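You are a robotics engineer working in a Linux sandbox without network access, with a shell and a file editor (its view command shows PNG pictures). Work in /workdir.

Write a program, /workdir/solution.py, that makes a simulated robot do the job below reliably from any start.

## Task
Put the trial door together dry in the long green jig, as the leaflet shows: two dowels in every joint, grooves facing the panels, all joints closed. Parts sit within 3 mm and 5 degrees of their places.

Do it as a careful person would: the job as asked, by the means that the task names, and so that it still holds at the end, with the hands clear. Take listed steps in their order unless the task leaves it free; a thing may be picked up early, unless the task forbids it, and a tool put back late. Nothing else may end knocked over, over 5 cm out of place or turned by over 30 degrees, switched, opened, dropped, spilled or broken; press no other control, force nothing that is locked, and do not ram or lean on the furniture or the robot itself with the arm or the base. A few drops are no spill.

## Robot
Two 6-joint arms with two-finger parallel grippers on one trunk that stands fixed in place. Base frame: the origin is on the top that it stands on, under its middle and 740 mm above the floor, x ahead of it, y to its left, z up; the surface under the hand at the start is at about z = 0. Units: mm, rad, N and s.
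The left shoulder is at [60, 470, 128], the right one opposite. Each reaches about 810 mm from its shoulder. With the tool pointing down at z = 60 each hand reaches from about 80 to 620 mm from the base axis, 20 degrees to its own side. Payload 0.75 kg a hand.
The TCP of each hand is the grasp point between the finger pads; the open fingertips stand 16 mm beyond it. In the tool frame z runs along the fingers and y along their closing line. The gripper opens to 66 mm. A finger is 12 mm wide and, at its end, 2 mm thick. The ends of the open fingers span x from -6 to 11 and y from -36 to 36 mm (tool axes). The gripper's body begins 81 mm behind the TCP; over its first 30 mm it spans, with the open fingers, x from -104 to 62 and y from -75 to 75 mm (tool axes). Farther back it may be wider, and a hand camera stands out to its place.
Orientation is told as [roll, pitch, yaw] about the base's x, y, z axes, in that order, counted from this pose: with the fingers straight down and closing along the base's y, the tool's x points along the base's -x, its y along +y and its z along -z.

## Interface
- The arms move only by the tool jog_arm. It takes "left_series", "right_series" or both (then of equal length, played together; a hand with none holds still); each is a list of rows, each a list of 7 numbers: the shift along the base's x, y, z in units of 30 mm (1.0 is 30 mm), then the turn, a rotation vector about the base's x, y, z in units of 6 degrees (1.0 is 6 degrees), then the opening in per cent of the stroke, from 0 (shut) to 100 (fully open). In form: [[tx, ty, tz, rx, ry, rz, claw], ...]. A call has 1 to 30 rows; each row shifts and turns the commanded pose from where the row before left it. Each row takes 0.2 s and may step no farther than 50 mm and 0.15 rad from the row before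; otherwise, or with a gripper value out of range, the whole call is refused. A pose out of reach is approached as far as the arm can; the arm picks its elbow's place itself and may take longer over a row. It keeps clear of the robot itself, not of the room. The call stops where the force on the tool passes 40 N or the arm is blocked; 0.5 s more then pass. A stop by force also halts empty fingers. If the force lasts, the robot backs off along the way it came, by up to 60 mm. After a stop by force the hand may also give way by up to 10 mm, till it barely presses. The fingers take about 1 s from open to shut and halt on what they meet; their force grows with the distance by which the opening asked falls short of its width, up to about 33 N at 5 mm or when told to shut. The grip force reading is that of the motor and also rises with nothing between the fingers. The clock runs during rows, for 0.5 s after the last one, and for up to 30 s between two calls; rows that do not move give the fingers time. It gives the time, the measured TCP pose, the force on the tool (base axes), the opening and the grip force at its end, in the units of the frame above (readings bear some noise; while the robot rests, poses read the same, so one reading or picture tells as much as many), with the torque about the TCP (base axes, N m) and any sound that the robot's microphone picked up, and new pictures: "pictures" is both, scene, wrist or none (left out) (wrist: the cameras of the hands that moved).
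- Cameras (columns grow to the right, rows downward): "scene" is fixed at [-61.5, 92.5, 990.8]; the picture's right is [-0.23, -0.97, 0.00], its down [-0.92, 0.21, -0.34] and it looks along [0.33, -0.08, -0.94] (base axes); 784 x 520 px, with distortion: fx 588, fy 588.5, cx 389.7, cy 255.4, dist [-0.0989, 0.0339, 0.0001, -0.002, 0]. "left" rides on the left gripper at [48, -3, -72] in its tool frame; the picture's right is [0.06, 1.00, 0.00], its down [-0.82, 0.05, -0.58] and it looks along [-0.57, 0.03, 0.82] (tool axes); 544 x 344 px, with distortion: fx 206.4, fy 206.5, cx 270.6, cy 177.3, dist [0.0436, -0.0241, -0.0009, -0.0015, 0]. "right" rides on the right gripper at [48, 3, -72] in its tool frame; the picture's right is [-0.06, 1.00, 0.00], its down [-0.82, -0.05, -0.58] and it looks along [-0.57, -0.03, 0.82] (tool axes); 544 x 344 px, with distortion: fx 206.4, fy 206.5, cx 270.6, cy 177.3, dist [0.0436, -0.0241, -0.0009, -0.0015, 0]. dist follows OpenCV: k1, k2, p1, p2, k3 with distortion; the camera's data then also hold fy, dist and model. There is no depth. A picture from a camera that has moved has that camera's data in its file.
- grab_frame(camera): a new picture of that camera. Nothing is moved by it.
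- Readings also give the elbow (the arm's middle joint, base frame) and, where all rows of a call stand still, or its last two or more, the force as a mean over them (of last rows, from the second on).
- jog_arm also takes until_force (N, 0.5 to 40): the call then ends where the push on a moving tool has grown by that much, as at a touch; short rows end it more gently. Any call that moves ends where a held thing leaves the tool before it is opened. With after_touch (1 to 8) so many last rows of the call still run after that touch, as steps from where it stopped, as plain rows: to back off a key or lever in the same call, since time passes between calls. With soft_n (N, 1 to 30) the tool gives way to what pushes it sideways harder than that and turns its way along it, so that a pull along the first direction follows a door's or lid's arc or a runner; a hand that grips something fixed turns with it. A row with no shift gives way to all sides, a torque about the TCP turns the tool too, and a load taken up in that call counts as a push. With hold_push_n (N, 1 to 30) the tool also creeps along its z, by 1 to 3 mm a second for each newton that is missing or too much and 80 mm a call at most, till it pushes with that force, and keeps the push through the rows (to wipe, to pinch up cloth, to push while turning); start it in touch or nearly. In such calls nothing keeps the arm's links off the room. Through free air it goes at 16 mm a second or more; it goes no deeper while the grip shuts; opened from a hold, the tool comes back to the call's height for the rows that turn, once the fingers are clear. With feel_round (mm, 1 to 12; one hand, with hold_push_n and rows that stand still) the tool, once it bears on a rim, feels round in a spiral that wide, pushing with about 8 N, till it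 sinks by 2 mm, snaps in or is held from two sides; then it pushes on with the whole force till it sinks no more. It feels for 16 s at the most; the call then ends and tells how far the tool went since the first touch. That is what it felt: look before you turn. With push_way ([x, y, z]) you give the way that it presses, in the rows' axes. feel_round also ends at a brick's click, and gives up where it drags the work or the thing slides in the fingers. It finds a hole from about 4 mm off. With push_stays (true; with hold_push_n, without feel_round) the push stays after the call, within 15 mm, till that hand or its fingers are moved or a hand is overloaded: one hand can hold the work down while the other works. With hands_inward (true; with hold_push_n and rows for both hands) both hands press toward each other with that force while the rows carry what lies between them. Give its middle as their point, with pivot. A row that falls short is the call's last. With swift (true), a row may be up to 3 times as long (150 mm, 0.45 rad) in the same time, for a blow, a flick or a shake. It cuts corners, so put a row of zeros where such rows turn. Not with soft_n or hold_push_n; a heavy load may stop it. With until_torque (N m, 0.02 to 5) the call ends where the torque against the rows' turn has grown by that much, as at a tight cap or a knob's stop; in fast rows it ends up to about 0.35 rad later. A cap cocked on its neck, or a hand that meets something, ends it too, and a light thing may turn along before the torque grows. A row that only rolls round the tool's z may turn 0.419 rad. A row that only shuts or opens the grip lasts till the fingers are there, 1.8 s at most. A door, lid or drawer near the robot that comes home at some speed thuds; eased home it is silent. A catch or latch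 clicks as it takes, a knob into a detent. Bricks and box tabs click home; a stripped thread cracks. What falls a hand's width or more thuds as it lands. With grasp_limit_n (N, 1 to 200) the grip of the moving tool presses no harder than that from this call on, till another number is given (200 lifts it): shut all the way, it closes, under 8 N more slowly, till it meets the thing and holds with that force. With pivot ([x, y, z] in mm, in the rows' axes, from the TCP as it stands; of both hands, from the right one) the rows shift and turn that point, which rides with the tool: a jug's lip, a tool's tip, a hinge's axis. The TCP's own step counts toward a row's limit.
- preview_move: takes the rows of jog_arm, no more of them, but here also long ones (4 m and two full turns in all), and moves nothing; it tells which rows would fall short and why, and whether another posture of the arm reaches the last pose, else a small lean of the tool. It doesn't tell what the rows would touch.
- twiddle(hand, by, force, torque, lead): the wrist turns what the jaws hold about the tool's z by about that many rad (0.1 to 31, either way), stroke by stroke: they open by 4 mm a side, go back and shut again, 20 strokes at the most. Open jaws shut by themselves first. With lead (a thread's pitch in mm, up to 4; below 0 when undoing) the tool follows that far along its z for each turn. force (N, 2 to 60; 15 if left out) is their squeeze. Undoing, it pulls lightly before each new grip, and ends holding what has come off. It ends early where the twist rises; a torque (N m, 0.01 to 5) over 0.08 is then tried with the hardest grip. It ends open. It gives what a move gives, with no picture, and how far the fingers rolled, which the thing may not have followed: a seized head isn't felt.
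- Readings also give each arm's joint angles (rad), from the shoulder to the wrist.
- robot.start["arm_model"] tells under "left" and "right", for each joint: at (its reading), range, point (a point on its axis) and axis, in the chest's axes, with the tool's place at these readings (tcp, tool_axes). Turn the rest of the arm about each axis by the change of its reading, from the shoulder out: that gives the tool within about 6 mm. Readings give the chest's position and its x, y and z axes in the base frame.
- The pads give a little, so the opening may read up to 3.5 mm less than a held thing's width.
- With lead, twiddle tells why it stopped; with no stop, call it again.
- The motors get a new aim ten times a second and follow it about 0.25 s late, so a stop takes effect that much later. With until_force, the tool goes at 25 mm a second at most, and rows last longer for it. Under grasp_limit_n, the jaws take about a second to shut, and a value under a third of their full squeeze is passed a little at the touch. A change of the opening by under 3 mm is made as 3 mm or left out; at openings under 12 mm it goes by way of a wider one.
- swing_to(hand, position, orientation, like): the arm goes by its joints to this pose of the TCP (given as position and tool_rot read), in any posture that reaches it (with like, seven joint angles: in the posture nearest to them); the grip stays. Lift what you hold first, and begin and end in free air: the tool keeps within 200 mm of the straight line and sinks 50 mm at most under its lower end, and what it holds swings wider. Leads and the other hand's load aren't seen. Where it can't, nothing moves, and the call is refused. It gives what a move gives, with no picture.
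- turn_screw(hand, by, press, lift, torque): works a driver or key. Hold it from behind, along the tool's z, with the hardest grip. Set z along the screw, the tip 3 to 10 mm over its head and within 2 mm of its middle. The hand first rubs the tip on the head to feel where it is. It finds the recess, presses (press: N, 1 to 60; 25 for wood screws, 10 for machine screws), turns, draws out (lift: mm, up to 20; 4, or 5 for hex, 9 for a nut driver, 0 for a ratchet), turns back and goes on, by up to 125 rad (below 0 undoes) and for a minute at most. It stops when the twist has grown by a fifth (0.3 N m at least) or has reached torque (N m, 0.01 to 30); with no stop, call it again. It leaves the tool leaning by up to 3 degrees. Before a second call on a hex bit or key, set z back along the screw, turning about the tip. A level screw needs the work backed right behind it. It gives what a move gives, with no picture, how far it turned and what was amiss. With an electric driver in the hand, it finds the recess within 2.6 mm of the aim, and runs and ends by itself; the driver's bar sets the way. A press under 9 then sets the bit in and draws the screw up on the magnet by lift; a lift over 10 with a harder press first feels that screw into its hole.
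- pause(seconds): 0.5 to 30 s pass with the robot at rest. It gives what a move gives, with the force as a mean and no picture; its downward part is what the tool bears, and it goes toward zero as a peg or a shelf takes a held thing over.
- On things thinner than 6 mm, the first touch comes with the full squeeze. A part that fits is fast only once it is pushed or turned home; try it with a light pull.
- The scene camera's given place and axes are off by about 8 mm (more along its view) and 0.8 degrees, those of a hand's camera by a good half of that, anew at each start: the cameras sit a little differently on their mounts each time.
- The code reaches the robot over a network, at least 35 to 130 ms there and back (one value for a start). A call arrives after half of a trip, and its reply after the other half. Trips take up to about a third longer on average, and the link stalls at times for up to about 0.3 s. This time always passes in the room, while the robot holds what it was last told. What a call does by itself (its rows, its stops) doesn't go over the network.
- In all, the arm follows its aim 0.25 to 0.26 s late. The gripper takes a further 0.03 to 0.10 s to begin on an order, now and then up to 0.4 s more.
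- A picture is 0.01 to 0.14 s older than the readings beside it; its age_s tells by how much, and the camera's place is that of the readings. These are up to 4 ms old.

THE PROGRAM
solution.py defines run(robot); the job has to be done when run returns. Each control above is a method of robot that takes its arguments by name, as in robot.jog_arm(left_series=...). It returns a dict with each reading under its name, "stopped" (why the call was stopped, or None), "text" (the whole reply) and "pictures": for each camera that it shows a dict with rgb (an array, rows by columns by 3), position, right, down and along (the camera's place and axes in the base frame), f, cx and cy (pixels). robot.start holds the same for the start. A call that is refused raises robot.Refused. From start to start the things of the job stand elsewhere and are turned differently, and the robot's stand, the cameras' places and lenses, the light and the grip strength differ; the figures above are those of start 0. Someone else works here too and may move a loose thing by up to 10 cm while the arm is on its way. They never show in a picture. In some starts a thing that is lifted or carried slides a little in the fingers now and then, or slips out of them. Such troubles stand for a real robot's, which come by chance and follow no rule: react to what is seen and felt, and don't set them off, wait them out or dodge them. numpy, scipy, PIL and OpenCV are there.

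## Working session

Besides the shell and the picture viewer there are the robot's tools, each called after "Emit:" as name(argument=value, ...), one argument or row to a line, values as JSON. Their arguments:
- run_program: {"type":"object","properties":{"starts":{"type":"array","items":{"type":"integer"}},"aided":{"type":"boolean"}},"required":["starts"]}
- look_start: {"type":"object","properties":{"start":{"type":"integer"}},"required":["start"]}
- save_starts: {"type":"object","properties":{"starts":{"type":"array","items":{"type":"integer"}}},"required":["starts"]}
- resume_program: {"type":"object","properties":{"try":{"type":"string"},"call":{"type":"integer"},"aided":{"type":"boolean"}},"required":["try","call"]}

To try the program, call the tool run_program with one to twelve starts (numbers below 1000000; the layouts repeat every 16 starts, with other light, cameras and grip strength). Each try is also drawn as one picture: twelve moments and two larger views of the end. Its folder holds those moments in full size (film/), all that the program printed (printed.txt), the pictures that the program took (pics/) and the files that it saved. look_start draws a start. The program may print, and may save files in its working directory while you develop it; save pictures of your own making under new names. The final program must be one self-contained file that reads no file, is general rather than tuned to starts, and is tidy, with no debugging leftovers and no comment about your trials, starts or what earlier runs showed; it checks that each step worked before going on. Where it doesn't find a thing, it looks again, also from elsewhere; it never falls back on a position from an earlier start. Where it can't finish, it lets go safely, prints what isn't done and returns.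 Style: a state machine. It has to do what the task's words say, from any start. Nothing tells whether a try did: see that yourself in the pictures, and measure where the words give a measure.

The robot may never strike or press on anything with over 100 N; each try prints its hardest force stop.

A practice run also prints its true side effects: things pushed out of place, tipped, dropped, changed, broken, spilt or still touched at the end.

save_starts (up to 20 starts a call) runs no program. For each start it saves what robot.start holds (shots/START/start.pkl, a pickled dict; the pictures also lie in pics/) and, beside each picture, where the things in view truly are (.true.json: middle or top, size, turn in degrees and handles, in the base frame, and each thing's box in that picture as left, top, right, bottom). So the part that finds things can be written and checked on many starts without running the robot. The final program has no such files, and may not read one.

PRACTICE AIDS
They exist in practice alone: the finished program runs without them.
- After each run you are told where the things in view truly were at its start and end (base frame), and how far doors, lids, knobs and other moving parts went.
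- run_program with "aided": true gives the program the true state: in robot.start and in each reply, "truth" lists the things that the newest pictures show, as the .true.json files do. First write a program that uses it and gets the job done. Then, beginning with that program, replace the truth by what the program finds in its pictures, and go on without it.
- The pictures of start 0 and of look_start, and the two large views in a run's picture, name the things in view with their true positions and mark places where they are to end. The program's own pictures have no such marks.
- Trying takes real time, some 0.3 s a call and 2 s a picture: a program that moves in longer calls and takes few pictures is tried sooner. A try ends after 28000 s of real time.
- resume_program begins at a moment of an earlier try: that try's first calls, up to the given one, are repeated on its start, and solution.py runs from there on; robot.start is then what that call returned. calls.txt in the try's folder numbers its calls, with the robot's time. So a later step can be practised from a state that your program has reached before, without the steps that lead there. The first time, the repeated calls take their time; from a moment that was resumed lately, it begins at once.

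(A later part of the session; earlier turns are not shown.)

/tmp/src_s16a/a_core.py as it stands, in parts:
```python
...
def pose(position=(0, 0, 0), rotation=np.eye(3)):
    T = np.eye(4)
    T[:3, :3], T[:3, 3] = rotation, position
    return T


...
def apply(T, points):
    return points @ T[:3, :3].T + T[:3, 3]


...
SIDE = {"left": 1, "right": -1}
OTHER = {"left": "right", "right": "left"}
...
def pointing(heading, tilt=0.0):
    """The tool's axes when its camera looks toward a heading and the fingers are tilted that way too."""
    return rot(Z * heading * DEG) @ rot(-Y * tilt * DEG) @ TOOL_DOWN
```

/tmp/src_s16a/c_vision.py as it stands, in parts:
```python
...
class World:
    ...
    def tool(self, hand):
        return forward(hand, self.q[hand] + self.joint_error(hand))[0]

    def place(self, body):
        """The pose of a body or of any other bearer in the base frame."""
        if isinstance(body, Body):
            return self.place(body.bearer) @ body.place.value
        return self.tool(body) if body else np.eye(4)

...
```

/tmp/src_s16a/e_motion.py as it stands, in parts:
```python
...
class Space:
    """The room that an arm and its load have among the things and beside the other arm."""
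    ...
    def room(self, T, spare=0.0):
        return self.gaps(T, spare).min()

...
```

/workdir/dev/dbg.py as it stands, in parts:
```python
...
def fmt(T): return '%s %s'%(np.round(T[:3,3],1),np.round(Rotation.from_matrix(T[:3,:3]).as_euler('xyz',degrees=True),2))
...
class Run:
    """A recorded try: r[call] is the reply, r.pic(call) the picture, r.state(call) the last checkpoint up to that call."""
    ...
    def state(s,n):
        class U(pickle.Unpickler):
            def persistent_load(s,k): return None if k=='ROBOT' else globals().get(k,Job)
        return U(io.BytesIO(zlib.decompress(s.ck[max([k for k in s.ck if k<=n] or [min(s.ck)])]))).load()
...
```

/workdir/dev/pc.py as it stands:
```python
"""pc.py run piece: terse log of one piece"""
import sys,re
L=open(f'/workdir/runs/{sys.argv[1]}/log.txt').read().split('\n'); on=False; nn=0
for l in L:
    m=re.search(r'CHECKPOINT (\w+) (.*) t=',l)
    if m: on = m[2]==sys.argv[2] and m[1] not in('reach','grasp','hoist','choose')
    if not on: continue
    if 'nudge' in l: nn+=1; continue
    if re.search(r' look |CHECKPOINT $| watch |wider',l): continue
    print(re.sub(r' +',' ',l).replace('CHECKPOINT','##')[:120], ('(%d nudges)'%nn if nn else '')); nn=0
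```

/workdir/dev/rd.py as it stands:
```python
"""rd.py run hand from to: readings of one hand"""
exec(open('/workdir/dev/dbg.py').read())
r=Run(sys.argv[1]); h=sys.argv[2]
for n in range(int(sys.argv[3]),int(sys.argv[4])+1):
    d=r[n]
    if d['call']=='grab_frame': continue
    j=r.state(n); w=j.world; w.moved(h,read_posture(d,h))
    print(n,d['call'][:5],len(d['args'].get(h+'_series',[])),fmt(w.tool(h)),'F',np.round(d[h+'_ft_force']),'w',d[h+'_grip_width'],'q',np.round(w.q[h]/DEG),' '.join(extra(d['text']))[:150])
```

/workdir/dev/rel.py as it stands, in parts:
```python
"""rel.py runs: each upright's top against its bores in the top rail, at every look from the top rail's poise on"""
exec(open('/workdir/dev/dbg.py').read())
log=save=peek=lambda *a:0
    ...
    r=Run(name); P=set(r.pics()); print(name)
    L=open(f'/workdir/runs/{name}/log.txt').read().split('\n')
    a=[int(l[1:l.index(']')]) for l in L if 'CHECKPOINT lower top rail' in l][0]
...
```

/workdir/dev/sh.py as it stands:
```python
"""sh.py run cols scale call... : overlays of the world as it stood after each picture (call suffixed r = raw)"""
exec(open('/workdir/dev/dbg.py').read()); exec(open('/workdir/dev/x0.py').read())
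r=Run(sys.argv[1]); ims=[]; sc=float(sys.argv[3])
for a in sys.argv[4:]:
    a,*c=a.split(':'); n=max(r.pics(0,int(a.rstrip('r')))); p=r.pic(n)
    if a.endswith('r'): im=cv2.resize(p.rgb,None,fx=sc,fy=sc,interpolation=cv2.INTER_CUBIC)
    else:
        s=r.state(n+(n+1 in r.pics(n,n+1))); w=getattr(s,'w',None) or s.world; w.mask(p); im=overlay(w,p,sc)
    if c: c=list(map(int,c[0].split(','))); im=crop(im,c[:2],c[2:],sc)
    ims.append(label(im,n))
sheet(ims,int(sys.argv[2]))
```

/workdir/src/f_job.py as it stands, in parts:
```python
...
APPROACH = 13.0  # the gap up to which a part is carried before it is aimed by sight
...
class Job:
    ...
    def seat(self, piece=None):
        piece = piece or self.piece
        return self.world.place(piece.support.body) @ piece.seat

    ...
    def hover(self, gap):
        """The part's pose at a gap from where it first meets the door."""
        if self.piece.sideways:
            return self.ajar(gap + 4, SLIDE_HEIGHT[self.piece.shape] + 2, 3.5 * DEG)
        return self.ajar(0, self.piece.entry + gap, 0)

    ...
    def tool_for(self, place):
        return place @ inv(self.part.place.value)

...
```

View /workdir/pics/a.png

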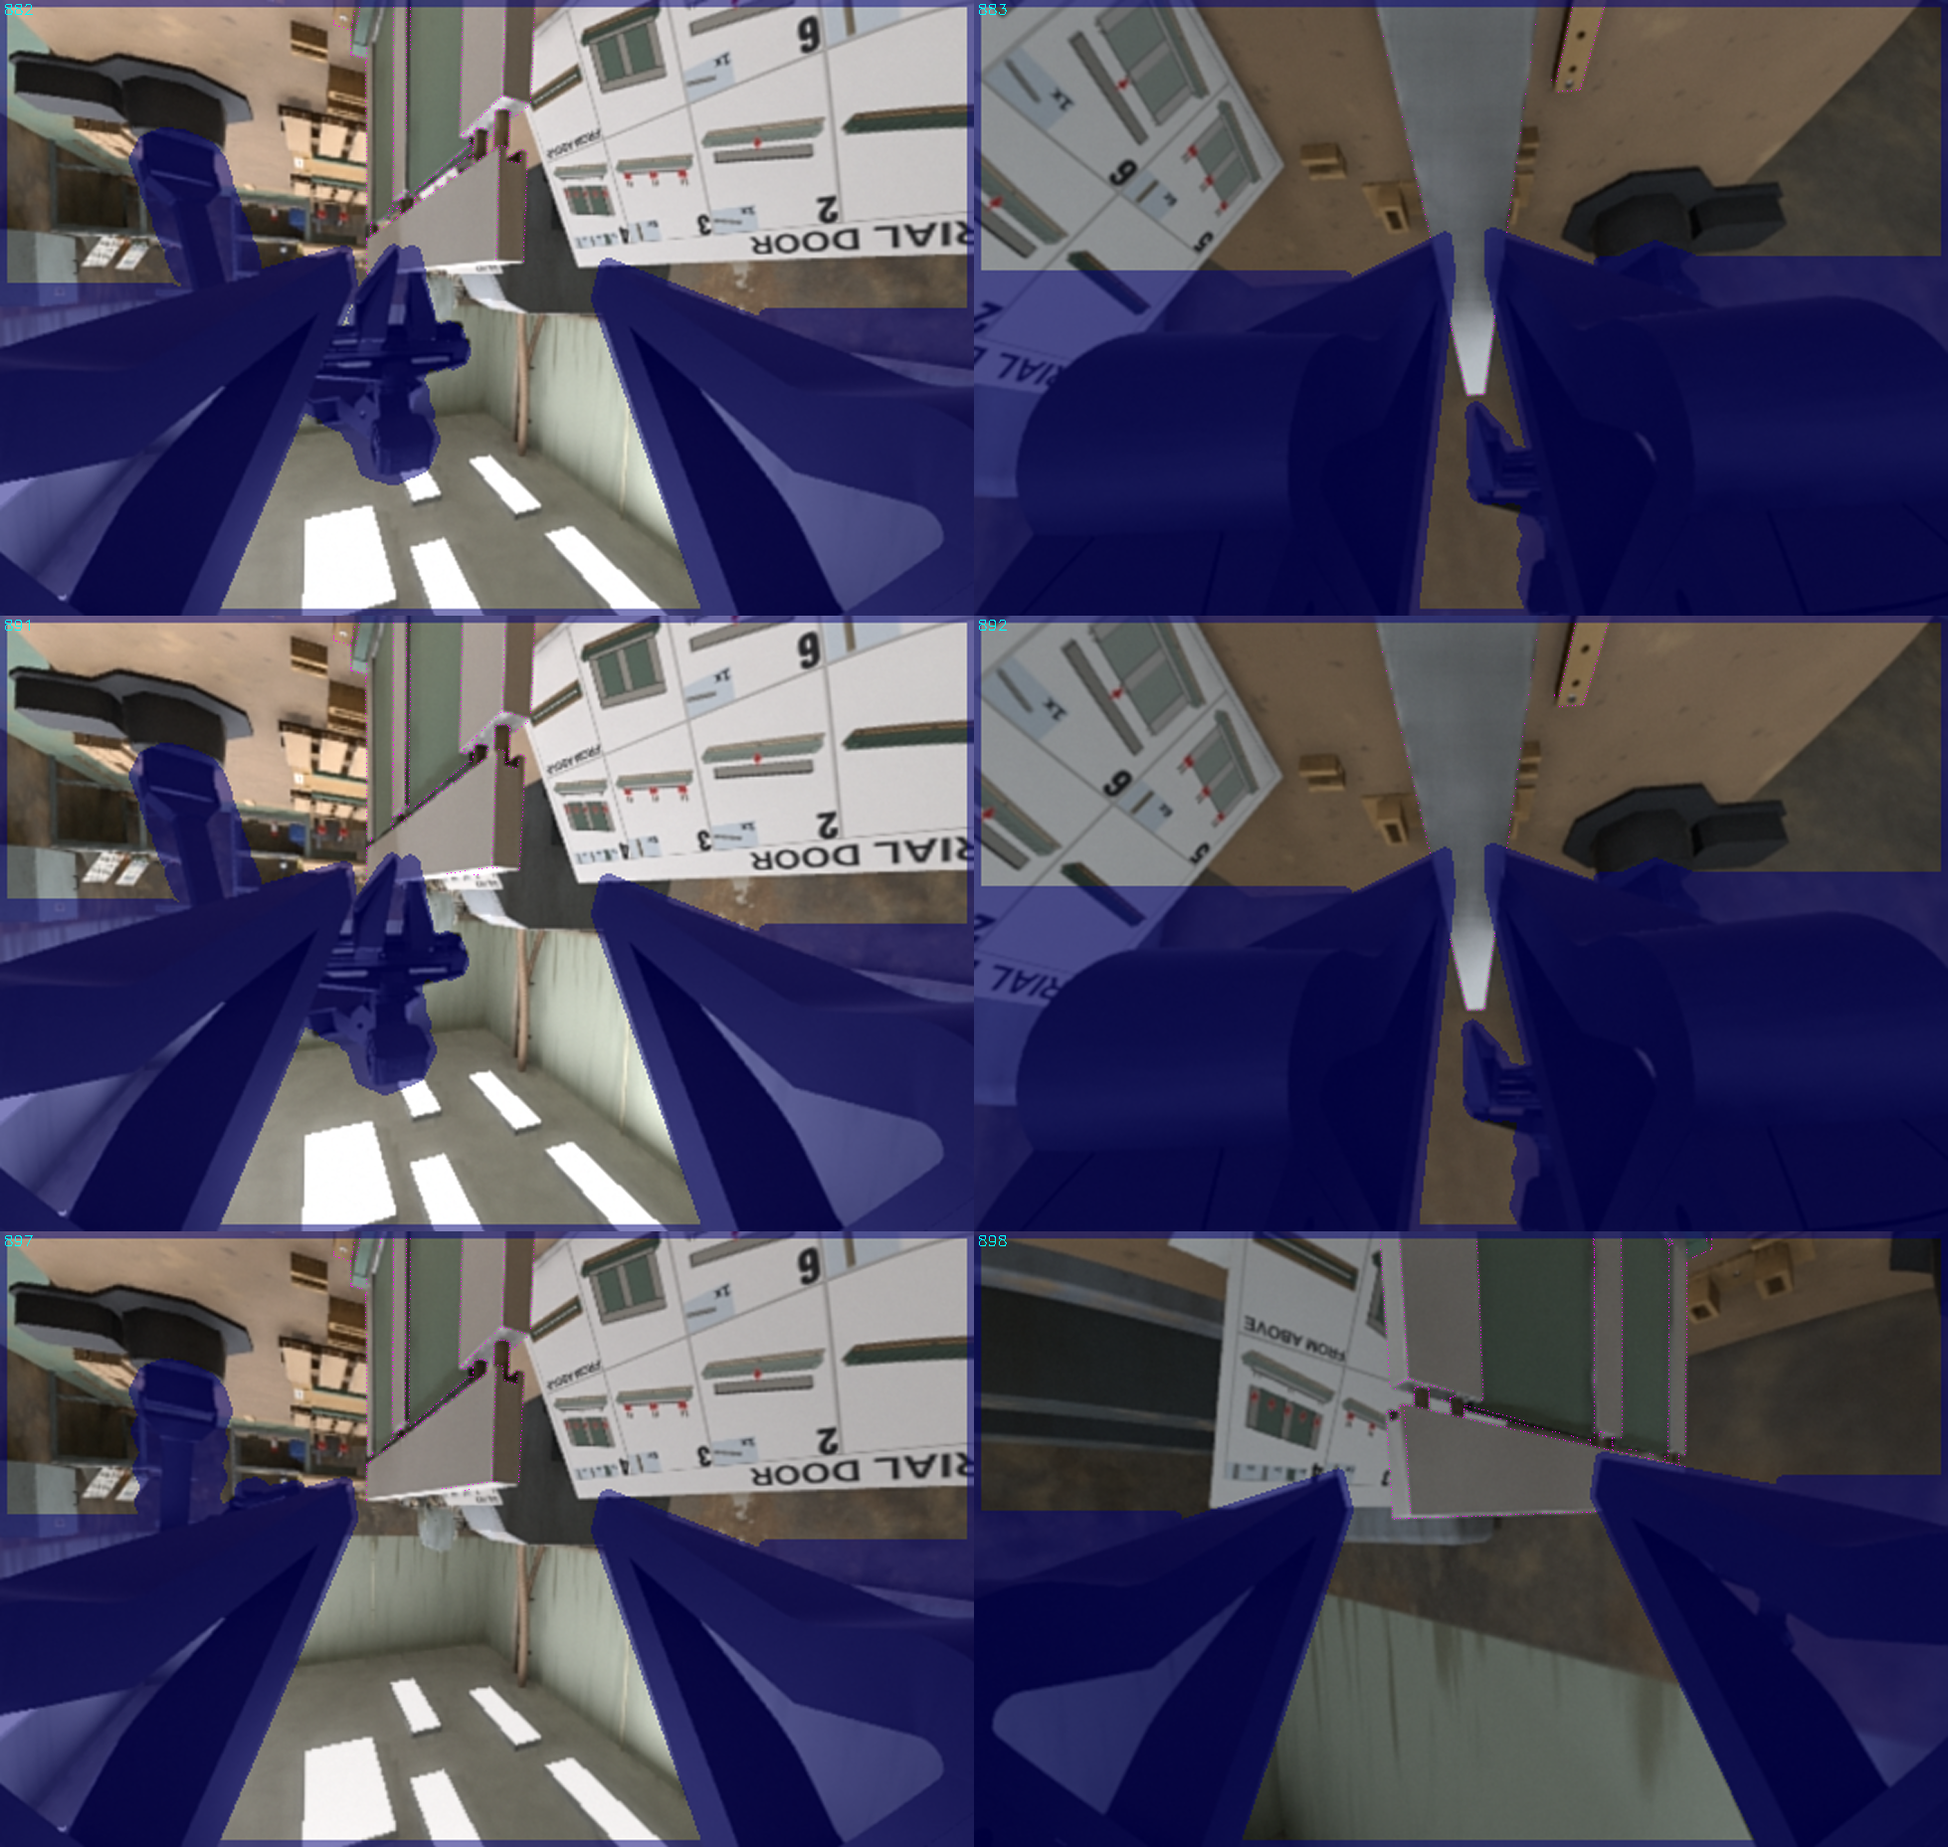

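```bash
cd /workdir && grep -h 'watch' runs/053_start6[1-5]/log.txt runs/053_start69/log.txt runs/053_start70/log.txt | awk '{n=substr($1,2)+0; if(n>850) print}' | tr '\n' ';'; python3 dev/sh.py 053_start65 2 10 891r:275,115,45,45 897r:275,115,45,45 891:275,115,45,45 897:275,115,45,45; python3 dev/rd.py 053_start65 right 883 897
```

```text
[861]   watch left 210 45 82 12;[906]   watch left 210 57 72 12;[950]   watch left 180 45 48 12;[977]   watch right 180 45 72 12;[1034]   watch right 180 45 72 12;[1035]   watch left 180 45 48 12;[1038]   watch left 180 57 72 12;[1039]   watch right 180 57 72 12;[914]   watch left 210 45 82 12;[970]   watch left 210 57 72 12;[1031]   watch left 180 22 72 12;[1055]   watch right 180 45 72 12;[1139]   watch right 180 45 72 12;[1140]   watch left 180 22 72 12;[1143]   watch left 180 70 82 12;[1145]   watch right 180 45 82 12;[884]   watch left 210 45 82 12;[937]   watch left 250 45 72 12;[982]   watch left 180 45 48 12;[1001]   watch right 180 45 72 12;[1058]   watch right 180 45 72 12;[1059]   watch left 180 12 72 12;[1062]   watch left 180 57 72 12;[1064]   watch right 180 45 82 12;[882]   watch right 210 45 82 12;[929]   watch left 250 45 72 12;[979]   watch left 250 45 72 12;[1026]   watch left 180 12 72 12;[1059]   watch right 180 45 72 12;[1149]   watch right 180 45 72 12;[1150]   watch left 180 12 72 12;[1153]   watch left 180 57 72 12;[1155]   watch right 180 45 82 12;[862]   watch left 180 22 72 12;[894]   watch right 180 45 72 12;[1008]   watch right 180 45 72 12;[1009]   watch left 180 22 72 12;[1124]   watch right 180 45 72 12;[1125]   watch left 180 22 72 12;[904]   watch left 210 57 72 12;[950]   watch left 180 22 72 12;[979]   watch right 180 45 72 12;[1033]   watch right 180 45 72 12;[1034]   watch left 180 22 72 12;[1037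]   watch left 180 70 82 12;[1039]   watch right 180 57 72 12;[851]   watch left 250 45 72 12;[900]   watch left 250 45 72 12;[958]   watch left 180 22 82 12;[976]   watch right 180 45 72 12;[1024]   watch right 180 45 72 12;[1025]   watch left 180 22 82 12;[1028]   watch left 180 70 72 12;[1031]   watch right 180 45 72 12;884 jog_a 5 [324.3  36.6 287.9] [178.66  36.66 -91.53] F [-5. -6. -2.] w 11.2 q [ 55.  24.  53.  25.  72. -32.] 
885 jog_a 7 [324.6  37.3 287.1] [178.49  36.53 -91.6 ] F [ 0. -2.  7.] w 11.2 q [ 55.  24.  52.  25.  72. -32.] 
886 jog_a 30 [323.4  37.2 286.9] [-179.8    36.55  -90.41] F [ -6. -11.  -6.] w 11.2 q [ 55.  23.  54.  23.  71. -33.] 
887 jog_a 30 [324.5  40.2 286.7] [-179.81   36.79  -90.67] F [ -6. -12.  -8.] w 11.2 q [ 56.  24.  53.  23.  71. -32.] 
888 jog_a 30 [324.6  38.  286.5] [-179.73   37.    -90.43] F [3. 4. 0.] w 11.2 q [ 55.  23.  54.  24.  71. -33.] 
889 jog_a 26 [321.7  36.8 285.8] [-179.99   37.62  -90.39] F [-0. -1.  3.] w 11.2 q [ 55.  22.  56.  25.  69. -34.] 
890 swing 0 [321.7  36.7 285.9] [-179.99   37.62  -90.39] F [-2. -3. -3.] w 11.2 q [ 55.  22.  56.  25.  69. -34.] 
893 jog_a 3 [321.8  36.8 286.6] [179.85  37.76 -90.54] F [1. 2. 1.] w 26.3 q [ 55.  22.  56.  25.  69. -33.] 
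894 jog_a 7 [320.5  21.1 314.6] [179.71  37.88 -90.4 ] F [ 0.  1. -4.] w 26.3 q [ 54.  20.  53.  25.  74. -33.] 
895 jog_a 30 [ 258.6 -151.8  292. ] [ 179.97   59.88 -134.72] F [3. 6. 2.] w 65.9 q [ 68. -29. 125. -35.  31.  48.] 
896 jog_a 3 [ 258.2 -151.5  292.1] [-179.59   60.11 -134.41] F [3. 5. 3.] w 65.9 q [ 68. -29. 125. -36.  32.  49.] 
```

View /workdir/pics/a.png

```text
The path /workdir/pics/a.png does not exist. Please provide a valid path.
```

```bash
cd /workdir; python3 dev/sh.py 053_start65 2 9 891r:275,115,45,45 897r:275,115,45,45 891:275,115,45,45 897:275,115,45,45; ls -la pics/a.png; cat dev/x0.py | head -40
```

```text
-rw-r--r-- 1 agent agent 1607858 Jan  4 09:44 pics/a.png
def looking(w,hand,target,distance,heading,slant):
    """slant: angle of the line of sight from straight down"""
    R=pointing(heading,slant-12); sight=rot(Z*heading*DEG)@rot(-Y*slant*DEG)@-Z
    return pose(target-sight*distance-R@w.mount[hand].value[:3,3],R)
class Lab:
    def __init__(s,robot): s.g=Rig(robot); s.w=s.g.world
    def survey(s):
        g,w=s.g,s.w
        g.go('left',pose(Z*max(0,300-w.tool('left')[2,3]))@w.tool('left'))
        g.swing('left',pose((400,460,300),pointing(0)))
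        g.swing('right',pose((330,-560,300),pointing(0)))
        P=[g.picture('scene')]
        fix=(10,30,1.5,.002,.002,.05)
        s.jig,=find_standing(w,P,[JIG],1,spread=fix); s.rack,=find_standing(w,P,[RACK],1,spread=fix)
        J=w.place(s.jig)[:3,3]*(1,1,0)
        for i,(p,hd,t) in enumerate([((-40,170,260),0,0),((60,290,290),-90,0),((-10,170,270),50,0),((-80,130,140),0,20),((-30,150,120),-70,0),((0,170,200),-90,30),((110,190,260),-20,0)]):
            G={h:[pose(J+np.array(p)*(1,k,1),pointing(hd*k,t))] for h,k in SIDE.items()}
            g.move(G,rest=2)
            for h in SIDE:
                p=g.picture(h); P.append(p)
                if i==0: w.see_fingers(p); w.mask(p)
                log(h,[w.observe(p,b) for b in (s.jig,s.rack)])
        for p in P: w.mask(p)
        Q=P[3:7]+P[1:3]+P[13:]+P[9:11]
        rails=find_standing(w,Q,[LOWER_RAIL,UPPER_RAIL],2,1.5,22)
        s.lower,s.upper=sorted(rails,key=lambda b:-w.place(b)[1,3]); s.lower.shape=LOWER_RAIL
        s.ups=sorted(find_standing(w,Q,[MUNTIN],3,6,36),key=lambda b:w.place(b)[0,3])
        s.pans=sorted(find_standing(w,Q,[PANEL],2,8,36,(4,4,8,.01,.01,.04)),key=lambda b:-w.place(b)[1,3])
        g.take(g.reply)
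        for b in w.bodies:
            if w.place(b)[0,0]+w.place(b)[1,0]<0: s.flip(b)
            log(b.shape.size,fmt(w.place(b)))
        log([w.errors[h][0].value/DEG for h in SIDE])
    def flip(s,b):
        w=s.w; F=pose(rotation=rot(Z*np.pi)); b.place.value=b.place.value@F
        w.fade(b.place,np.array([-1,-1,1,-1,-1,1.]),0)
    def look(s,cams,bodies):
        out=[]
        for c in cams.split():
            p=s.g.picture(c); save(s); r=[s.w.observe(p,b) for b in bodies]; out.append(r)
```

View /workdir/pics/a.png

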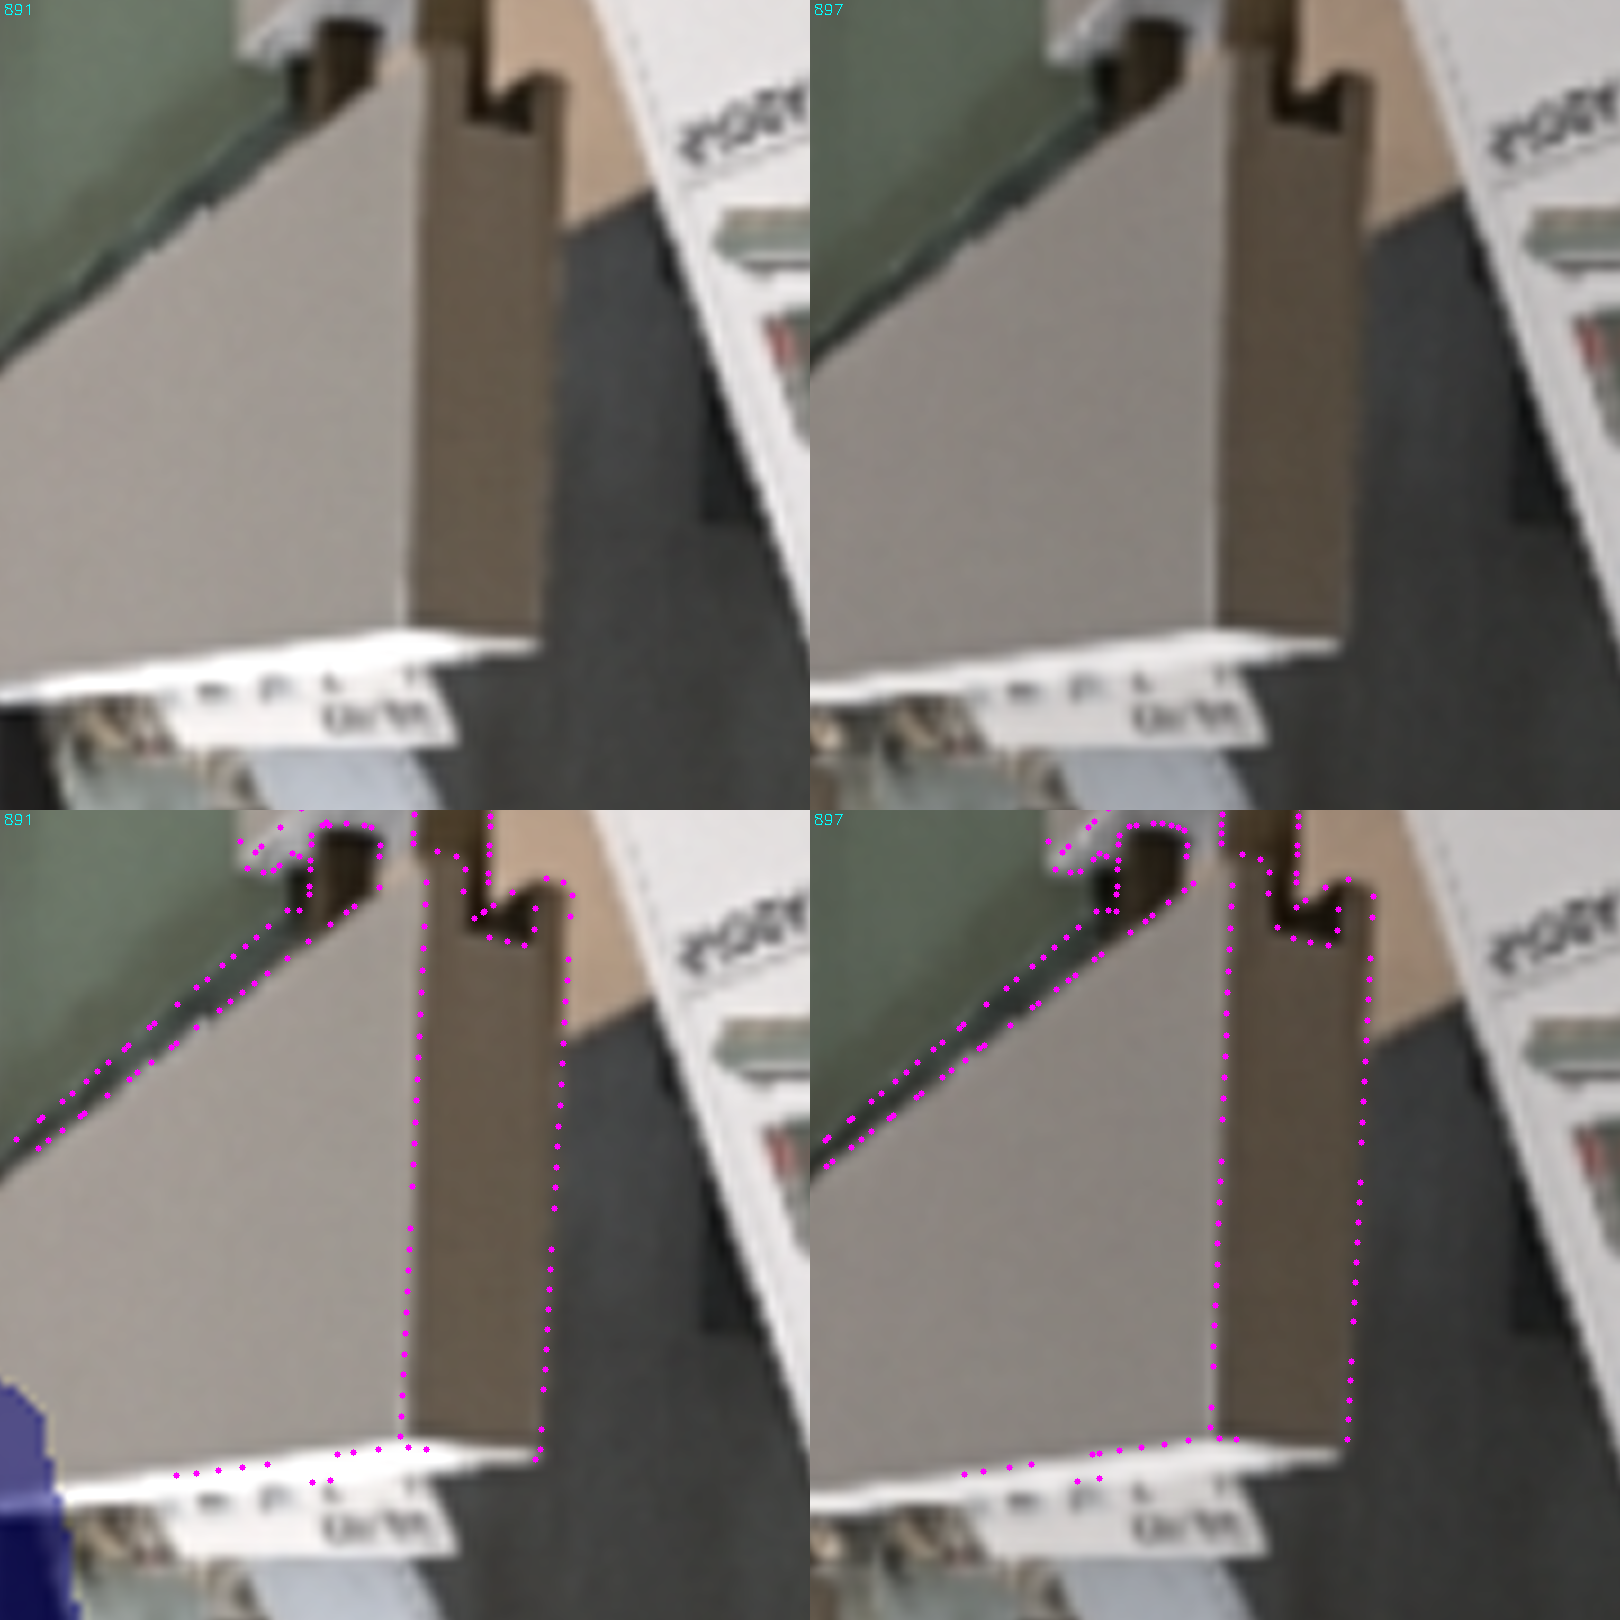

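```bash
cd /workdir && for d in runs/05[0-3]_* runs/04*_*; do f=$d/log.txt; [ -f $f ] || continue; awk -v d=${d#runs/} '/CHECKPOINT carry top rail/{on=1} on&&/watch/&&!w{w=$4" "$5" "$6} on&&/  press /{n++} END{if(on) print d, w, "press rounds", n}' $f; done; cat dev/dbg.py | head -60
```

```text
053_start61 180 45 48 press rounds 11
053_start62 180 22 72 press rounds 20
053_start63 180 45 48 press rounds 11
053_start64 180 12 72 press rounds 22
053_start65 180 22 72 press rounds 90
053_start68 180 45 48 press rounds 6
053_start69 180 22 72 press rounds 10
053_start70 180 22 82 press rounds 8
053_start71 180 33 72 press rounds 10
053_start74 180 12 72 press rounds 8
040_start27 180 22 72 press rounds 24
041_start34 180 45 48 press rounds 9
041_start39 180 33 72 press rounds 10
041_start40 180 22 72 press rounds 7
045_start50 180 12 72 press rounds 6
045_start51 180 12 72 press rounds 16
045_start52 180 45 48 press rounds 15
045_start55 180 33 72 press rounds 8
045_start56 180 22 72 press rounds 7
045_start57 180 45 48 press rounds 7
045_start60 180 22 72 press rounds 9
import sys,pickle,glob,time
import os
if os.path.exists("/workdir/pics/a.png"): os.remove("/workdir/pics/a.png")
exec(''.join(open(f).read() for f in sorted(glob.glob('/workdir/src/[a-z]_*.py'))))
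np.set_printoptions(precision=2,suppress=True,linewidth=200)
def toolof(d,h): return pose(d[h+'_position'],Rotation.from_euler('xyz',d[h+'_tool_rot']).as_matrix()@TOOL_DOWN)
def picof(d,c):
    return Picture(c,d['pictures'][c],d)
def worldof(d):
    return World(picof(d,'scene').told,{h:inv(toolof(d,h))@picof(d,h).told for h in SIDE},{h:read_posture(d,h) for h in SIDE})
def sheet(ims,c,name='/workdir/pics/a.png'):
    H=max(i.shape[0] for i in ims);W=max(i.shape[1] for i in ims)
    ims=[cv2.copyMakeBorder(i,0,H-i.shape[0],0,W-i.shape[1],0) for i in ims]
    while len(ims)%c: ims.append(ims[0]*0)
    cv2.imwrite(name,np.vstack([np.hstack(ims[i:i+c]) for i in range(0,len(ims),c)])[:,:,::-1])
def overlay(w,p,sc=2,bodies=None):
    im=p.rgb.copy(); im[~p.free]=im[~p.free]//2+np.uint8([0,0,60])
    im=cv2.resize(im,None,fx=sc,fy=sc,interpolation=cv2.INTER_CUBIC)
    for b in bodies or w.bodies:
        P=w.outline(p,b)[0]; q=np.round((p.pixels(apply(w.view(p,b)[0],P))+.5)*sc-.5).astype(int); [cv2.circle(im,(int(a),int(b)),int(sc//3),(255,0,255),-1) for a,b in q]
    return im
def loadrec(run):
    R=pickle.load(open(f'/workdir/runs/{run}/rec.pkl','rb')); out=[]; last=None
    for n,k,r in R:
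        if 'time_s' in r: last=r
        d=dict(last); d.update(call=n,args=k,text=r['text'],pictures={c:dict(p,rgb=cv2.imdecode(p['rgb'],1)) for c,p in r['pictures'].items()}); out.append(d)
    return out
def extra(t): return [l for l in t.split('\n') if not l.startswith(('left_','right_','chest','time_s')) and 'joints allow' not in l]
import io,zlib
def fmt(T): return '%s %s'%(np.round(T[:3,3],1),np.round(Rotation.from_matrix(T[:3,:3]).as_euler('xyz',degrees=True),2))
def fd(d): return np.round(np.r_[d[:3],d[3:]/DEG],2)
def unpack(run,name):
    return pickle.loads(b''.join(open(f,'rb').read() for f in sorted(glob.glob(f'/workdir/runs/{run}/{name}.*'))))
class Run:
    """A recorded try: r[call] is the reply, r.pic(call) the picture, r.state(call) the last checkpoint up to that call."""
    def __init__(s,name):
        s.R=unpack(name,'rec'); s.base,s.ck=unpack(name,'ck')
    def __getitem__(s,n):
        i=n-s.base; c,k,r=s.R[i]; last=next(x[2] for x in s.R[i::-1] if 'time_s' in x[2])
        return dict(last,call=c,args=k,text=r['text'],pictures={c:dict(p,rgb=cv2.imdecode(p['rgb'],1)) for c,p in r['pictures'].items()})
    def pics(s,a=0,b=10**6): return [i+s.base for i,x in enumerate(s.R) if x[0]=='grab_frame' and a<=i+s.base<=b]
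    def pic(s,n,w=None):
        d=s[n]; p=picof(d,list(d['pictures'])[0]); return w.mask(p) if w else p
    def state(s,n):
        class U(pickle.Unpickler):
            def persistent_load(s,k): return None if k=='ROBOT' else globals().get(k,Job)
        return U(io.BytesIO(zlib.decompress(s.ck[max([k for k in s.ck if k<=n] or [min(s.ck)])]))).load()
def crop(im,c,half,sc=1):
    c=(np.array(c)*sc).astype(int); h=(np.array(half)*sc).astype(int)
    im=cv2.copyMakeBorder(im,h[1],h[1],h[0],h[0],0); c=np.clip(c,0,np.array(im.shape[1::-1])-2*h)
    return im[c[1]:c[1]+2*h[1],c[0]:c[0]+2*h[0]]
def label(im,t):
    im=np.ascontiguousarray(im); cv2.putText(im,str(t),(3,14),0,.5,(0,255,255),1); return im
note=lambda a,b:b
wider=lambda a,b,c:c
Body.share=1.0
```

```bash
cd /workdir && cat > dev/views.py <<'EOF'
exec(open('/workdir/dev/dbg.py').read())
log=save=peek=lambda *a:0
for name in sys.argv[1:]:
    r=Run(name); L=open(f'/workdir/runs/{name}/log.txt').read().split('\n')
    a=[int(l[1:l.index(']')]) for l in L if 'CHECKPOINT poise top rail' in l][0]
    j=r.state(a); w=j.world; hand=OTHER[j.hand]; side=SIDE[hand]
    print(name,fmt(w.place(j.jig)),j.hand,fmt(w.tool(j.hand)))
    poses=[j.tool_for(j.hover(APPROACH)),j.tool_for(j.seat())]
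    space=Space(j.rig,hand,other_poses=poses,opening=66.)
    for ty in (140,170):
      target=apply(j.hover(0),ty*side*Y)
      for swing in (90,80,70,57,45):
        ok=[]
        for distance,slant,dip in product((130,150,180,210,250),(82,72,60,48,36),(0,12,21,34)):
            heading=(swing-90)*side
            sight,axes=pointing(heading,slant)[:,2]*distance,pointing(heading,slant-dip)
            T=pose(target-sight-axes@w.mount[hand].value[:3,3],axes)
            if space.room(T,5)>20: ok.append('%d/%d/%d'%(distance,slant,dip))
        print(' ',ty,swing,' '.join(ok)[:230])
EOF
python3 dev/views.py 053_start74 053_start65 053_start71
```

```text
053_start74 [315.3  -0.1   0.3] [-0.06 -0.21 -0.31] right [313.9  -4.6 297.6] [179.77  24.08 -90.3 ]
  140 90 130/82/0 130/82/34 130/72/34 130/60/34 150/82/0 150/82/12 150/82/21 150/82/34 150/72/0 150/72/12 150/72/21 150/72/34 150/60/0 150/60/12 150/60/21 150/60/34 150/48/34 150/36/34 180/82/0 180/82/12 180/82/21 180/82/34 180/72/0 180/72
  140 80 150/82/0 150/82/12 150/82/21 150/82/34 150/72/0 150/72/12 150/72/21 150/72/34 150/60/21 150/60/34 150/48/34 180/82/0 180/82/12 180/82/21 180/82/34 180/72/0 180/72/12 180/72/21 180/72/34 180/60/0 180/60/12 180/60/21 180/60/34 180/4
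  140 70 150/82/34 150/72/34 150/60/34 150/48/34 180/60/21 180/60/34 180/48/0 180/48/12 180/48/21 180/48/34 180/36/0 180/36/12 180/36/21 180/36/34 210/60/34 210/48/0 210/48/12 210/48/21 210/48/34 210/36/0 210/36/12 210/36/21 210/36/34 250/
  140 57 150/60/34 150/48/34 180/60/34 180/48/12 180/48/21 180/48/34 180/36/0 180/36/12 180/36/21 180/36/34 210/48/21 210/48/34 210/36/0 210/36/12 210/36/21 210/36/34 250/48/34 250/36/0 250/36/12 250/36/21
  140 45 150/60/34 150/48/34 180/48/21 180/48/34 180/36/0 180/36/12 180/36/21 180/36/34 210/48/21 210/48/34 210/36/0 210/36/12 210/36/21 210/36/34 250/48/34 250/36/0 250/36/12 250/36/21
  170 90 130/82/0 130/82/34 130/72/34 130/60/34 150/82/0 150/82/12 150/82/21 150/82/34 150/72/0 150/72/12 150/72/21 150/72/34 150/60/0 150/60/12 150/60/21 150/60/34 150/48/34 180/82/0 180/82/12 180/82/21 180/82/34 180/72/0 180/72/12 180/72
  170 80 130/82/0 130/82/12 130/82/21 130/82/34 130/72/34 130/60/34 130/48/34 150/82/0 150/82/34 150/72/21 150/72/34 150/60/12 150/60/21 150/60/34 150/48/21 150/48/34 150/36/34 180/60/21 180/60/34 180/48/0 180/48/12 180/48/21 180/48/34 180
  170 70 130/60/34 130/48/34 150/60/34 150/48/21 150/48/34 150/36/34 180/48/12 180/48/21 180/48/34 180/36/0 180/36/12 180/36/21 180/36/34 210/48/21 210/48/34 210/36/0 210/36/12 210/36/21 210/36/34 250/48/34 250/36/0 250/36/12 250/36/21
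  170 57 130/60/34 130/48/34 130/36/34 150/48/21 150/48/34 150/36/21 150/36/34 180/48/21 180/48/34 180/36/0 180/36/12 180/36/21 180/36/34 210/48/34 210/36/0 210/36/12 210/36/21 210/36/34 250/36/12 250/36/21 250/36/34
  170 45 130/60/34 130/48/21 130/48/34 130/36/34 150/48/21 150/48/34 150/36/21 150/36/34 180/48/34 180/36/0 180/36/12 180/36/21 180/36/34 210/48/34 210/36/0 210/36/12 210/36/21 210/36/34 250/36/12 250/36/21 250/36/34
053_start65 [321.3  49.3  -0.5] [ 0.1   0.14 -0.58] right [325.   47.1 305.3] [-179.85   36.87  -90.94]
  140 90 130/82/0 130/82/12 130/82/21 130/82/34 130/72/0 130/72/12 130/72/21 130/72/34 130/60/34 150/82/0 150/82/12 150/82/21 150/82/34 150/72/0 150/72/12 150/72/21 150/72/34 150/60/0 150/60/12 150/60/21 150/60/34 150/48/0 150/48/21 150/48
  140 80 130/72/34 130/60/34 150/60/21 150/60/34 150/48/34 180/60/34 180/48/12 180/48/21 180/48/34 180/36/0 180/36/12 180/36/21 180/36/34 210/48/12 210/48/21 210/48/34 210/36/0 210/36/12 210/36/21 210/36/34 250/48/12 250/48/21 250/48/34 25
  140 70 150/60/34 150/48/34 180/48/21 180/48/34 180/36/0 180/36/12 180/36/21 180/36/34 210/48/34 210/36/0 210/36/12 210/36/21 210/36/34 250/48/34 250/36/0 250/36/12 250/36/21
  140 57 180/48/34 180/36/0 180/36/12 180/36/34 210/48/34 210/36/12 210/36/21 210/36/34 250/36/12 250/36/21
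  140 45 150/36/0 180/48/34 180/36/0 180/36/12 180/36/34 210/48/34 210/36/12 210/36/21 210/36/34 250/36/12 250/36/21
  170 90 130/72/34 130/60/34 150/60/21 150/60/34 150/48/0 150/48/21 150/48/34 150/36/34 180/60/34 180/48/12 180/48/21 180/48/34 180/36/0 180/36/12 180/36/21 180/36/34 210/82/0 210/48/12 210/48/21 210/48/34 210/36/0 210/36/12 210/36/21 210/
  170 80 130/60/34 130/48/34 150/48/21 150/48/34 150/36/34 180/48/34 180/36/0 180/36/12 180/36/21 180/36/34 210/48/34 210/36/0 210/36/12 210/36/21 210/36/34 250/48/34 250/36/0 250/36/12 250/36/21
  170 70 130/48/21 130/48/34 130/36/34 150/48/34 150/36/0 150/36/21 150/36/34 180/48/34 180/36/12 180/36/21 180/36/34 210/36/12 210/36/21 210/36/34 250/36/12 250/36/21
  170 57 130/48/21 130/48/34 130/36/34 150/48/34 150/36/21 150/36/34 180/48/34 180/36/12 180/36/21 180/36/34 210/36/12 210/36/21 210/36/34 250/36/21
  170 45 130/48/21 130/48/34 130/36/34 150/48/34 150/36/21 150/36/34 180/48/34 180/36/12 180/36/21 180/36/34 210/36/12 210/36/21 210/36/34 250/82/12 250/36/12 250/36/21
053_start71 [318.   97.8   2.7] [-0.19 -0.51 -0.29] right [313.1  77.2 287.4] [179.93  41.73 -90.04]
  140 90 150/48/34 150/36/0 180/48/34 180/36/0 180/36/12 180/36/21 180/36/34 210/48/34 210/36/0 210/36/12 210/36/21 210/36/34 250/48/34 250/36/0 250/36/12 250/36/21
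  140 80 150/48/34 180/36/12 180/36/21 180/36/34 210/36/12 210/36/21 210/36/34 250/36/12 250/36/21
  140 70 150/48/34 180/36/12 180/36/21 180/36/34 210/36/21 210/36/34 250/36/21
  140 57 150/48/34 180/36/21 180/36/34 210/36/21 210/36/34 250/36/21
  140 45 150/48/34 180/36/12 180/36/21 180/36/34 210/36/21 210/36/34 250/82/12 250/82/21 250/72/0 250/72/12 250/36/21
  170 90 150/48/34 180/36/12 180/36/21 180/36/34 210/36/21 210/36/34 250/36/12 250/36/21
  170 80 150/36/34 180/36/21 180/36/34 210/36/21 210/36/34
  170 70 130/48/34 150/36/34 180/36/21 180/36/34 210/36/34
  170 57 130/48/34 150/36/34 180/36/21 180/36/34 210/36/34
  170 45 130/48/34 130/36/34 150/36/21 150/36/34 180/82/12 180/72/0 180/36/21 180/36/34 210/82/12 210/82/21 210/82/34 210/72/0 210/72/12 210/72/21 210/60/0 210/36/21 210/36/34 250/82/21 250/82/34 250/72/0 250/72/12 250/72/21 250/72/34 250/
```

```bash
cd /workdir && cat dev/lq; grep -n 'CHECKPOINT [a-z]' runs/053_start67/log.txt | grep -i 'muntin' | cut -c1-60 | tr '\n' ';' | cut -c1-1500; echo; python3 dev/pc.py 053_start67 muntin 2>&1 | cut -c1-170 | head -90
```

```text
#!/bin/bash
# lq run from to: terse log
/workdir/dev/lr $1 $2 $3 130 | grep -v ' fit \|lead\|nudge\| grip\| look\|width\| watch\|## [cglprs][ahroeul][aeilorswc]' 
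172:[136] CHECKPOINT reach dowel under the muntin t=333;176:[139] CHECKPOINT grasp dowel under the muntin t=345;178:[142] CHECKPOINT hoist dowel under the muntin t=350;183:[145] CHECKPOINT carry dowel under the muntin t=354;189:[151] CHECKPOINT poise dowel under the muntin t=373;196:[155] CHECKPOINT lower dowel under the muntin t=377;199:[157] CHECKPOINT push dowel under the muntin t=381;200:[159] CHECKPOINT release dowel under the muntin t=384;201:[161] CHECKPOINT press dowel under the muntin t=387;209:[173] CHECKPOINT check dowel under the muntin t=429;211:[173] CHECKPOINT choose dowel under the muntin t=429;213:[173] CHECKPOINT reach dowel under the muntin t=429;217:[178] CHECKPOINT grasp dowel under the muntin t=446;219:[182] CHECKPOINT hoist dowel under the muntin t=452;224:[185] CHECKPOINT carry dowel under the muntin t=456;230:[191] CHECKPOINT poise dowel under the muntin t=474;241:[199] CHECKPOINT lower dowel under the muntin t=483;244:[201] CHECKPOINT push dowel under the muntin t=487;245:[203] CHECKPOINT release dowel under the muntin t=490;246:[205] CHECKPOINT press dowel under the muntin t=493;252:[215] CHECKPOINT check dowel under the muntin t=522;254:[215] CHECKPOINT choose dowel under the muntin t=522;550:[465] CHECKPOINT reach muntin t=1114;554:[469] CHECKPOINT grasp muntin t=1131;556:[471] CHECKPOINT hoist muntin t=1136;561:[474] CHECKPOINT carry muntin t=1140;567:[481] CHECKPOINT slide muntin t=1166;581:[490] CHECKPOINT zip muntin t=1187;587:[493] CHECKPOINT

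[474] ## carry muntin t=1140 
[481] held [ 0.15 1.21 0.75 0.17 -0.05 -0.03] 
[481] ## slide muntin t=1166 
[485] align [ 0.99 -0.15 -0.3 -0.59 -0.14 0.04] (2 nudges)
[488] slid blind [-0.06 -4.8 29.21 -3.58 -0.02 -0.16] [-1.23 3.48 -1.1 ] 
[490] slid [-1.24 1.73 28.05 -1.16 0.37 -0.08] aside 1.7 4.8 
[490] ## zip muntin t=1187 
[491] slid blind [-0.75 -5.66 27.47 -1.45 0.07 -0.22] [-1.21 2.23 -1.08] 
[493] slid [-1.47 -5.34 27.47 -1.26 0.15 -0.3 ] aside -5.3 -2.0 
[493] ## poise muntin t=1194 
[503] align [-1.21 -0.56 0.44 0.1 0.57 -0.54] (8 nudges)
[513] align [-1.57 -1.03 0.05 0.19 0.56 0.46] (8 nudges)
[523] align [-1.66 0.16 -1.36 0.04 0.78 -0.87] (8 nudges)
[533] align [-1.16 -0.64 0.05 -0.02 0.59 0.1 ] (8 nudges)
[543] align [-1.21 -0.67 0.05 -0.04 0.63 0.09] (8 nudges)
[543] ## lower muntin t=1256 
[544] lower [-1.95 -0.25 20.65 -1.59 0.63 0.06] [-1.79 2.36 2.42] 
[545] lower () [-2.49 -1.4 20.65 -1.78 0.73 0.03] [ 0.22 -0.76 8.46] 
[546] lower (1.2, 1.2, 0.0) [-3.61 -2.48 20.26 -2.01 0.99 -0.15] [ 0.6 -1.4 8.81] 
[546] TROUBLE lower the part does not enter 
[546] ## lift muntin t=1268 
[550] ## poise muntin t=1270 
[560] align [-1.4 -0.09 0.05 0.1 0.63 -0.48] (8 nudges)
[570] align [-0.55 -0.96 0.51 0.26 0.51 -1. ] (8 nudges)
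[580] align [-1.09 -0.91 0.05 0.44 0.39 -0.57] (8 nudges)
[590] align [-1.12 -1. 0.05 0.41 0.4 -0.58] (8 nudges)
[600] align [-1.15 -1.06 0.06 0.39 0.4 -0.57] (8 nudges)
[600] ## lower muntin t=1332 
[601] lower [-1.96 -0.96 20.26 -1.12 0.38 -0.67] [-3.05 4.97 2.35] 
[602] lower () [-2.45 -1.53 20.24 -1.22 0.49 -0.71] [-2.12 3.69 7.04] 
[603] lower (1.2, 1.2, 0.0) [-3.97 -4.86 20.22 -1.52 0.75 -0.74] [-0.27 -0.47 8.95] 
[603] TROUBLE lower the part does not enter 
[603] ## lift muntin t=1343 
[607] ## poise muntin t=1345 
[617] align [-1.06 -0.71 0.05 0.33 0.36 0.67] (8 nudges)
[627] align [-0.27 -0.74 0.05 0.12 0.13 -0.95] (8 nudges)
[633] align [-0.22 -0.41 1.27 0.1 0.18 -0.82] (4 nudges)
[633] ## lower muntin t=1378 
[634] lower [-1.46 -1.58 20.63 -1.56 0.33 -0.91] [-2.24 3.27 3.35] 
[635] lower () [-1.87 -2.4 20.5 -1.66 0.43 -0.97] [-2.35 3.13 7.03] 
[636] lower (1.2, 1.2, 0.0) [-2.99 -5.55 20.05 -1.92 0.58 -0.92] [-0.13 0.44 7.64] 
[636] TROUBLE lower the part does not enter 
[636] ## lift muntin t=1389 
[640] ## poise muntin t=1391 
[650] align [-1.62 -0.67 0.05 0.03 0.45 -0.72] (8 nudges)
[660] align [-1.53 -0.49 0.05 0.09 0.48 -0.63] (8 nudges)
[670] align [-1.44 -0.45 0.05 0.09 0.48 -0.63] (8 nudges)
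[680] align [-1.43 -0.43 0.05 0.09 0.47 -0.63] (8 nudges)
[690] align [-1.4 -0.43 0.05 0.1 0.46 -0.63] (8 nudges)
[690] ## lower muntin t=1452 
[691] lower [-2.25 -1.23 20.54 -1.55 0.42 -0.72] [-3.66 5.55 1.63] 
[692] lower () [-2.25 -1.52 20.44 -1.58 0.41 -0.72] [-1.7 2.87 7.37] 
[693] lower (1.2, 1.2, 0.0) [-2.91 -3.6 20.35 -1.75 0.5 -0.88] [ 1.07 -1.1 9.84] 
[693] TROUBLE lower the part does not enter 
[693] ## lift muntin t=1464 
[697] ## poise muntin t=1466 
[707] align [-1.35 0.01 0.05 -0.19 0.34 -0.77] (8 nudges)
[717] align [-1.07 0.32 0.05 0.03 0.45 -0.77] (8 nudges)
[727] align [-0.57 -0.03 0.05 0.49 0.29 -0.08] (8 nudges)
[727] ## lower muntin t=1503 
[728] lower [-1.49 -1.13 20.44 -1.16 0.41 -0.14] [-5.74 7.92 0.41] 
[729] lower () [-2. -1.52 20.29 -1.2 0.5 -0.25] [-1.57 2.02 7.71] 
[730] lower (1.2, 1.2, 0.0) [-2.26 -3.23 20.29 -1.38 0.6 -0.21] [-3.52 4.42 5.96] 
[730] TROUBLE lower the part does not enter 
[730] ## lift muntin t=1514 
[734] ## poise muntin t=1517 
[744] align [-0.94 -1.03 0.05 0.39 0.12 0.11] (8 nudges)
[754] align [-0.96 -0.5 0.05 0.45 0.32 0.66] (8 nudges)
[764] align [-0.91 -0.43 0.05 0.45 0.33 0.67] (8 nudges)
[774] align [-0.88 -0.39 0.05 0.46 0.32 0.68] (8 nudges)
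[778] align [-0.22 -0.14 0.81 0.45 -0.03 -0.13] (2 nudges)
[778] ## lower muntin t=1570 
[779] lower [-1.49 0.22 20.29 -1.07 0.13 -0.26] [-4.81 6.98 0.37] 
[780] lower () [-2.26 -0.63 20.19 -1.18 0.28 -0.34] [-4.24 5.73 5.81] 
[781] lower (1.2, 1.2, 0.0) [-2.74 -2.49 20.17 -1.37 0.47 -0.34] [-3.16 4.37 6.14] 
[781] TROUBLE lower the part does not enter 
[781] ## lift muntin t=1581 
[785] ## poise muntin t=1584 
[795] align [-0.69 0.16 0.97 0.1 0.23 -0.72] (8 nudges)
[799] align [ 0.12 1.13 0.87 0.62 0.47 -0.61] (2 nudges)
[804] align [-0.39 1.34 0.05 0.91 0.34 -0.79] (3 nudges)
[807] align [-0.14 0.6 1.48 0.24 0.15 0.31] (1 nudges)
[807] ## lower muntin t=1609 
[808] lower [-1.4 0.25 20.5 -1.32 0.27 0.36] [-3.27 4.27 1.83] 
[809] lower () [-1.94 0.12 20.39 -1.33 0.35 0.32] [-3.8 5.03 5.01] 
[810] lower (1.2, 1.2, 0.0) [-2.74 -0.88 20.06 -1.35 0.54 0.34] [-3.15 3.99 5.87] 
[810] TROUBLE lower the part does not enter 
[810] ## lift muntin t=1620 
[814] ## poise muntin t=1623 
[824] align [-1.12 -0.58 0.73 0.19 0.33 0.47] (8 nudges)
```

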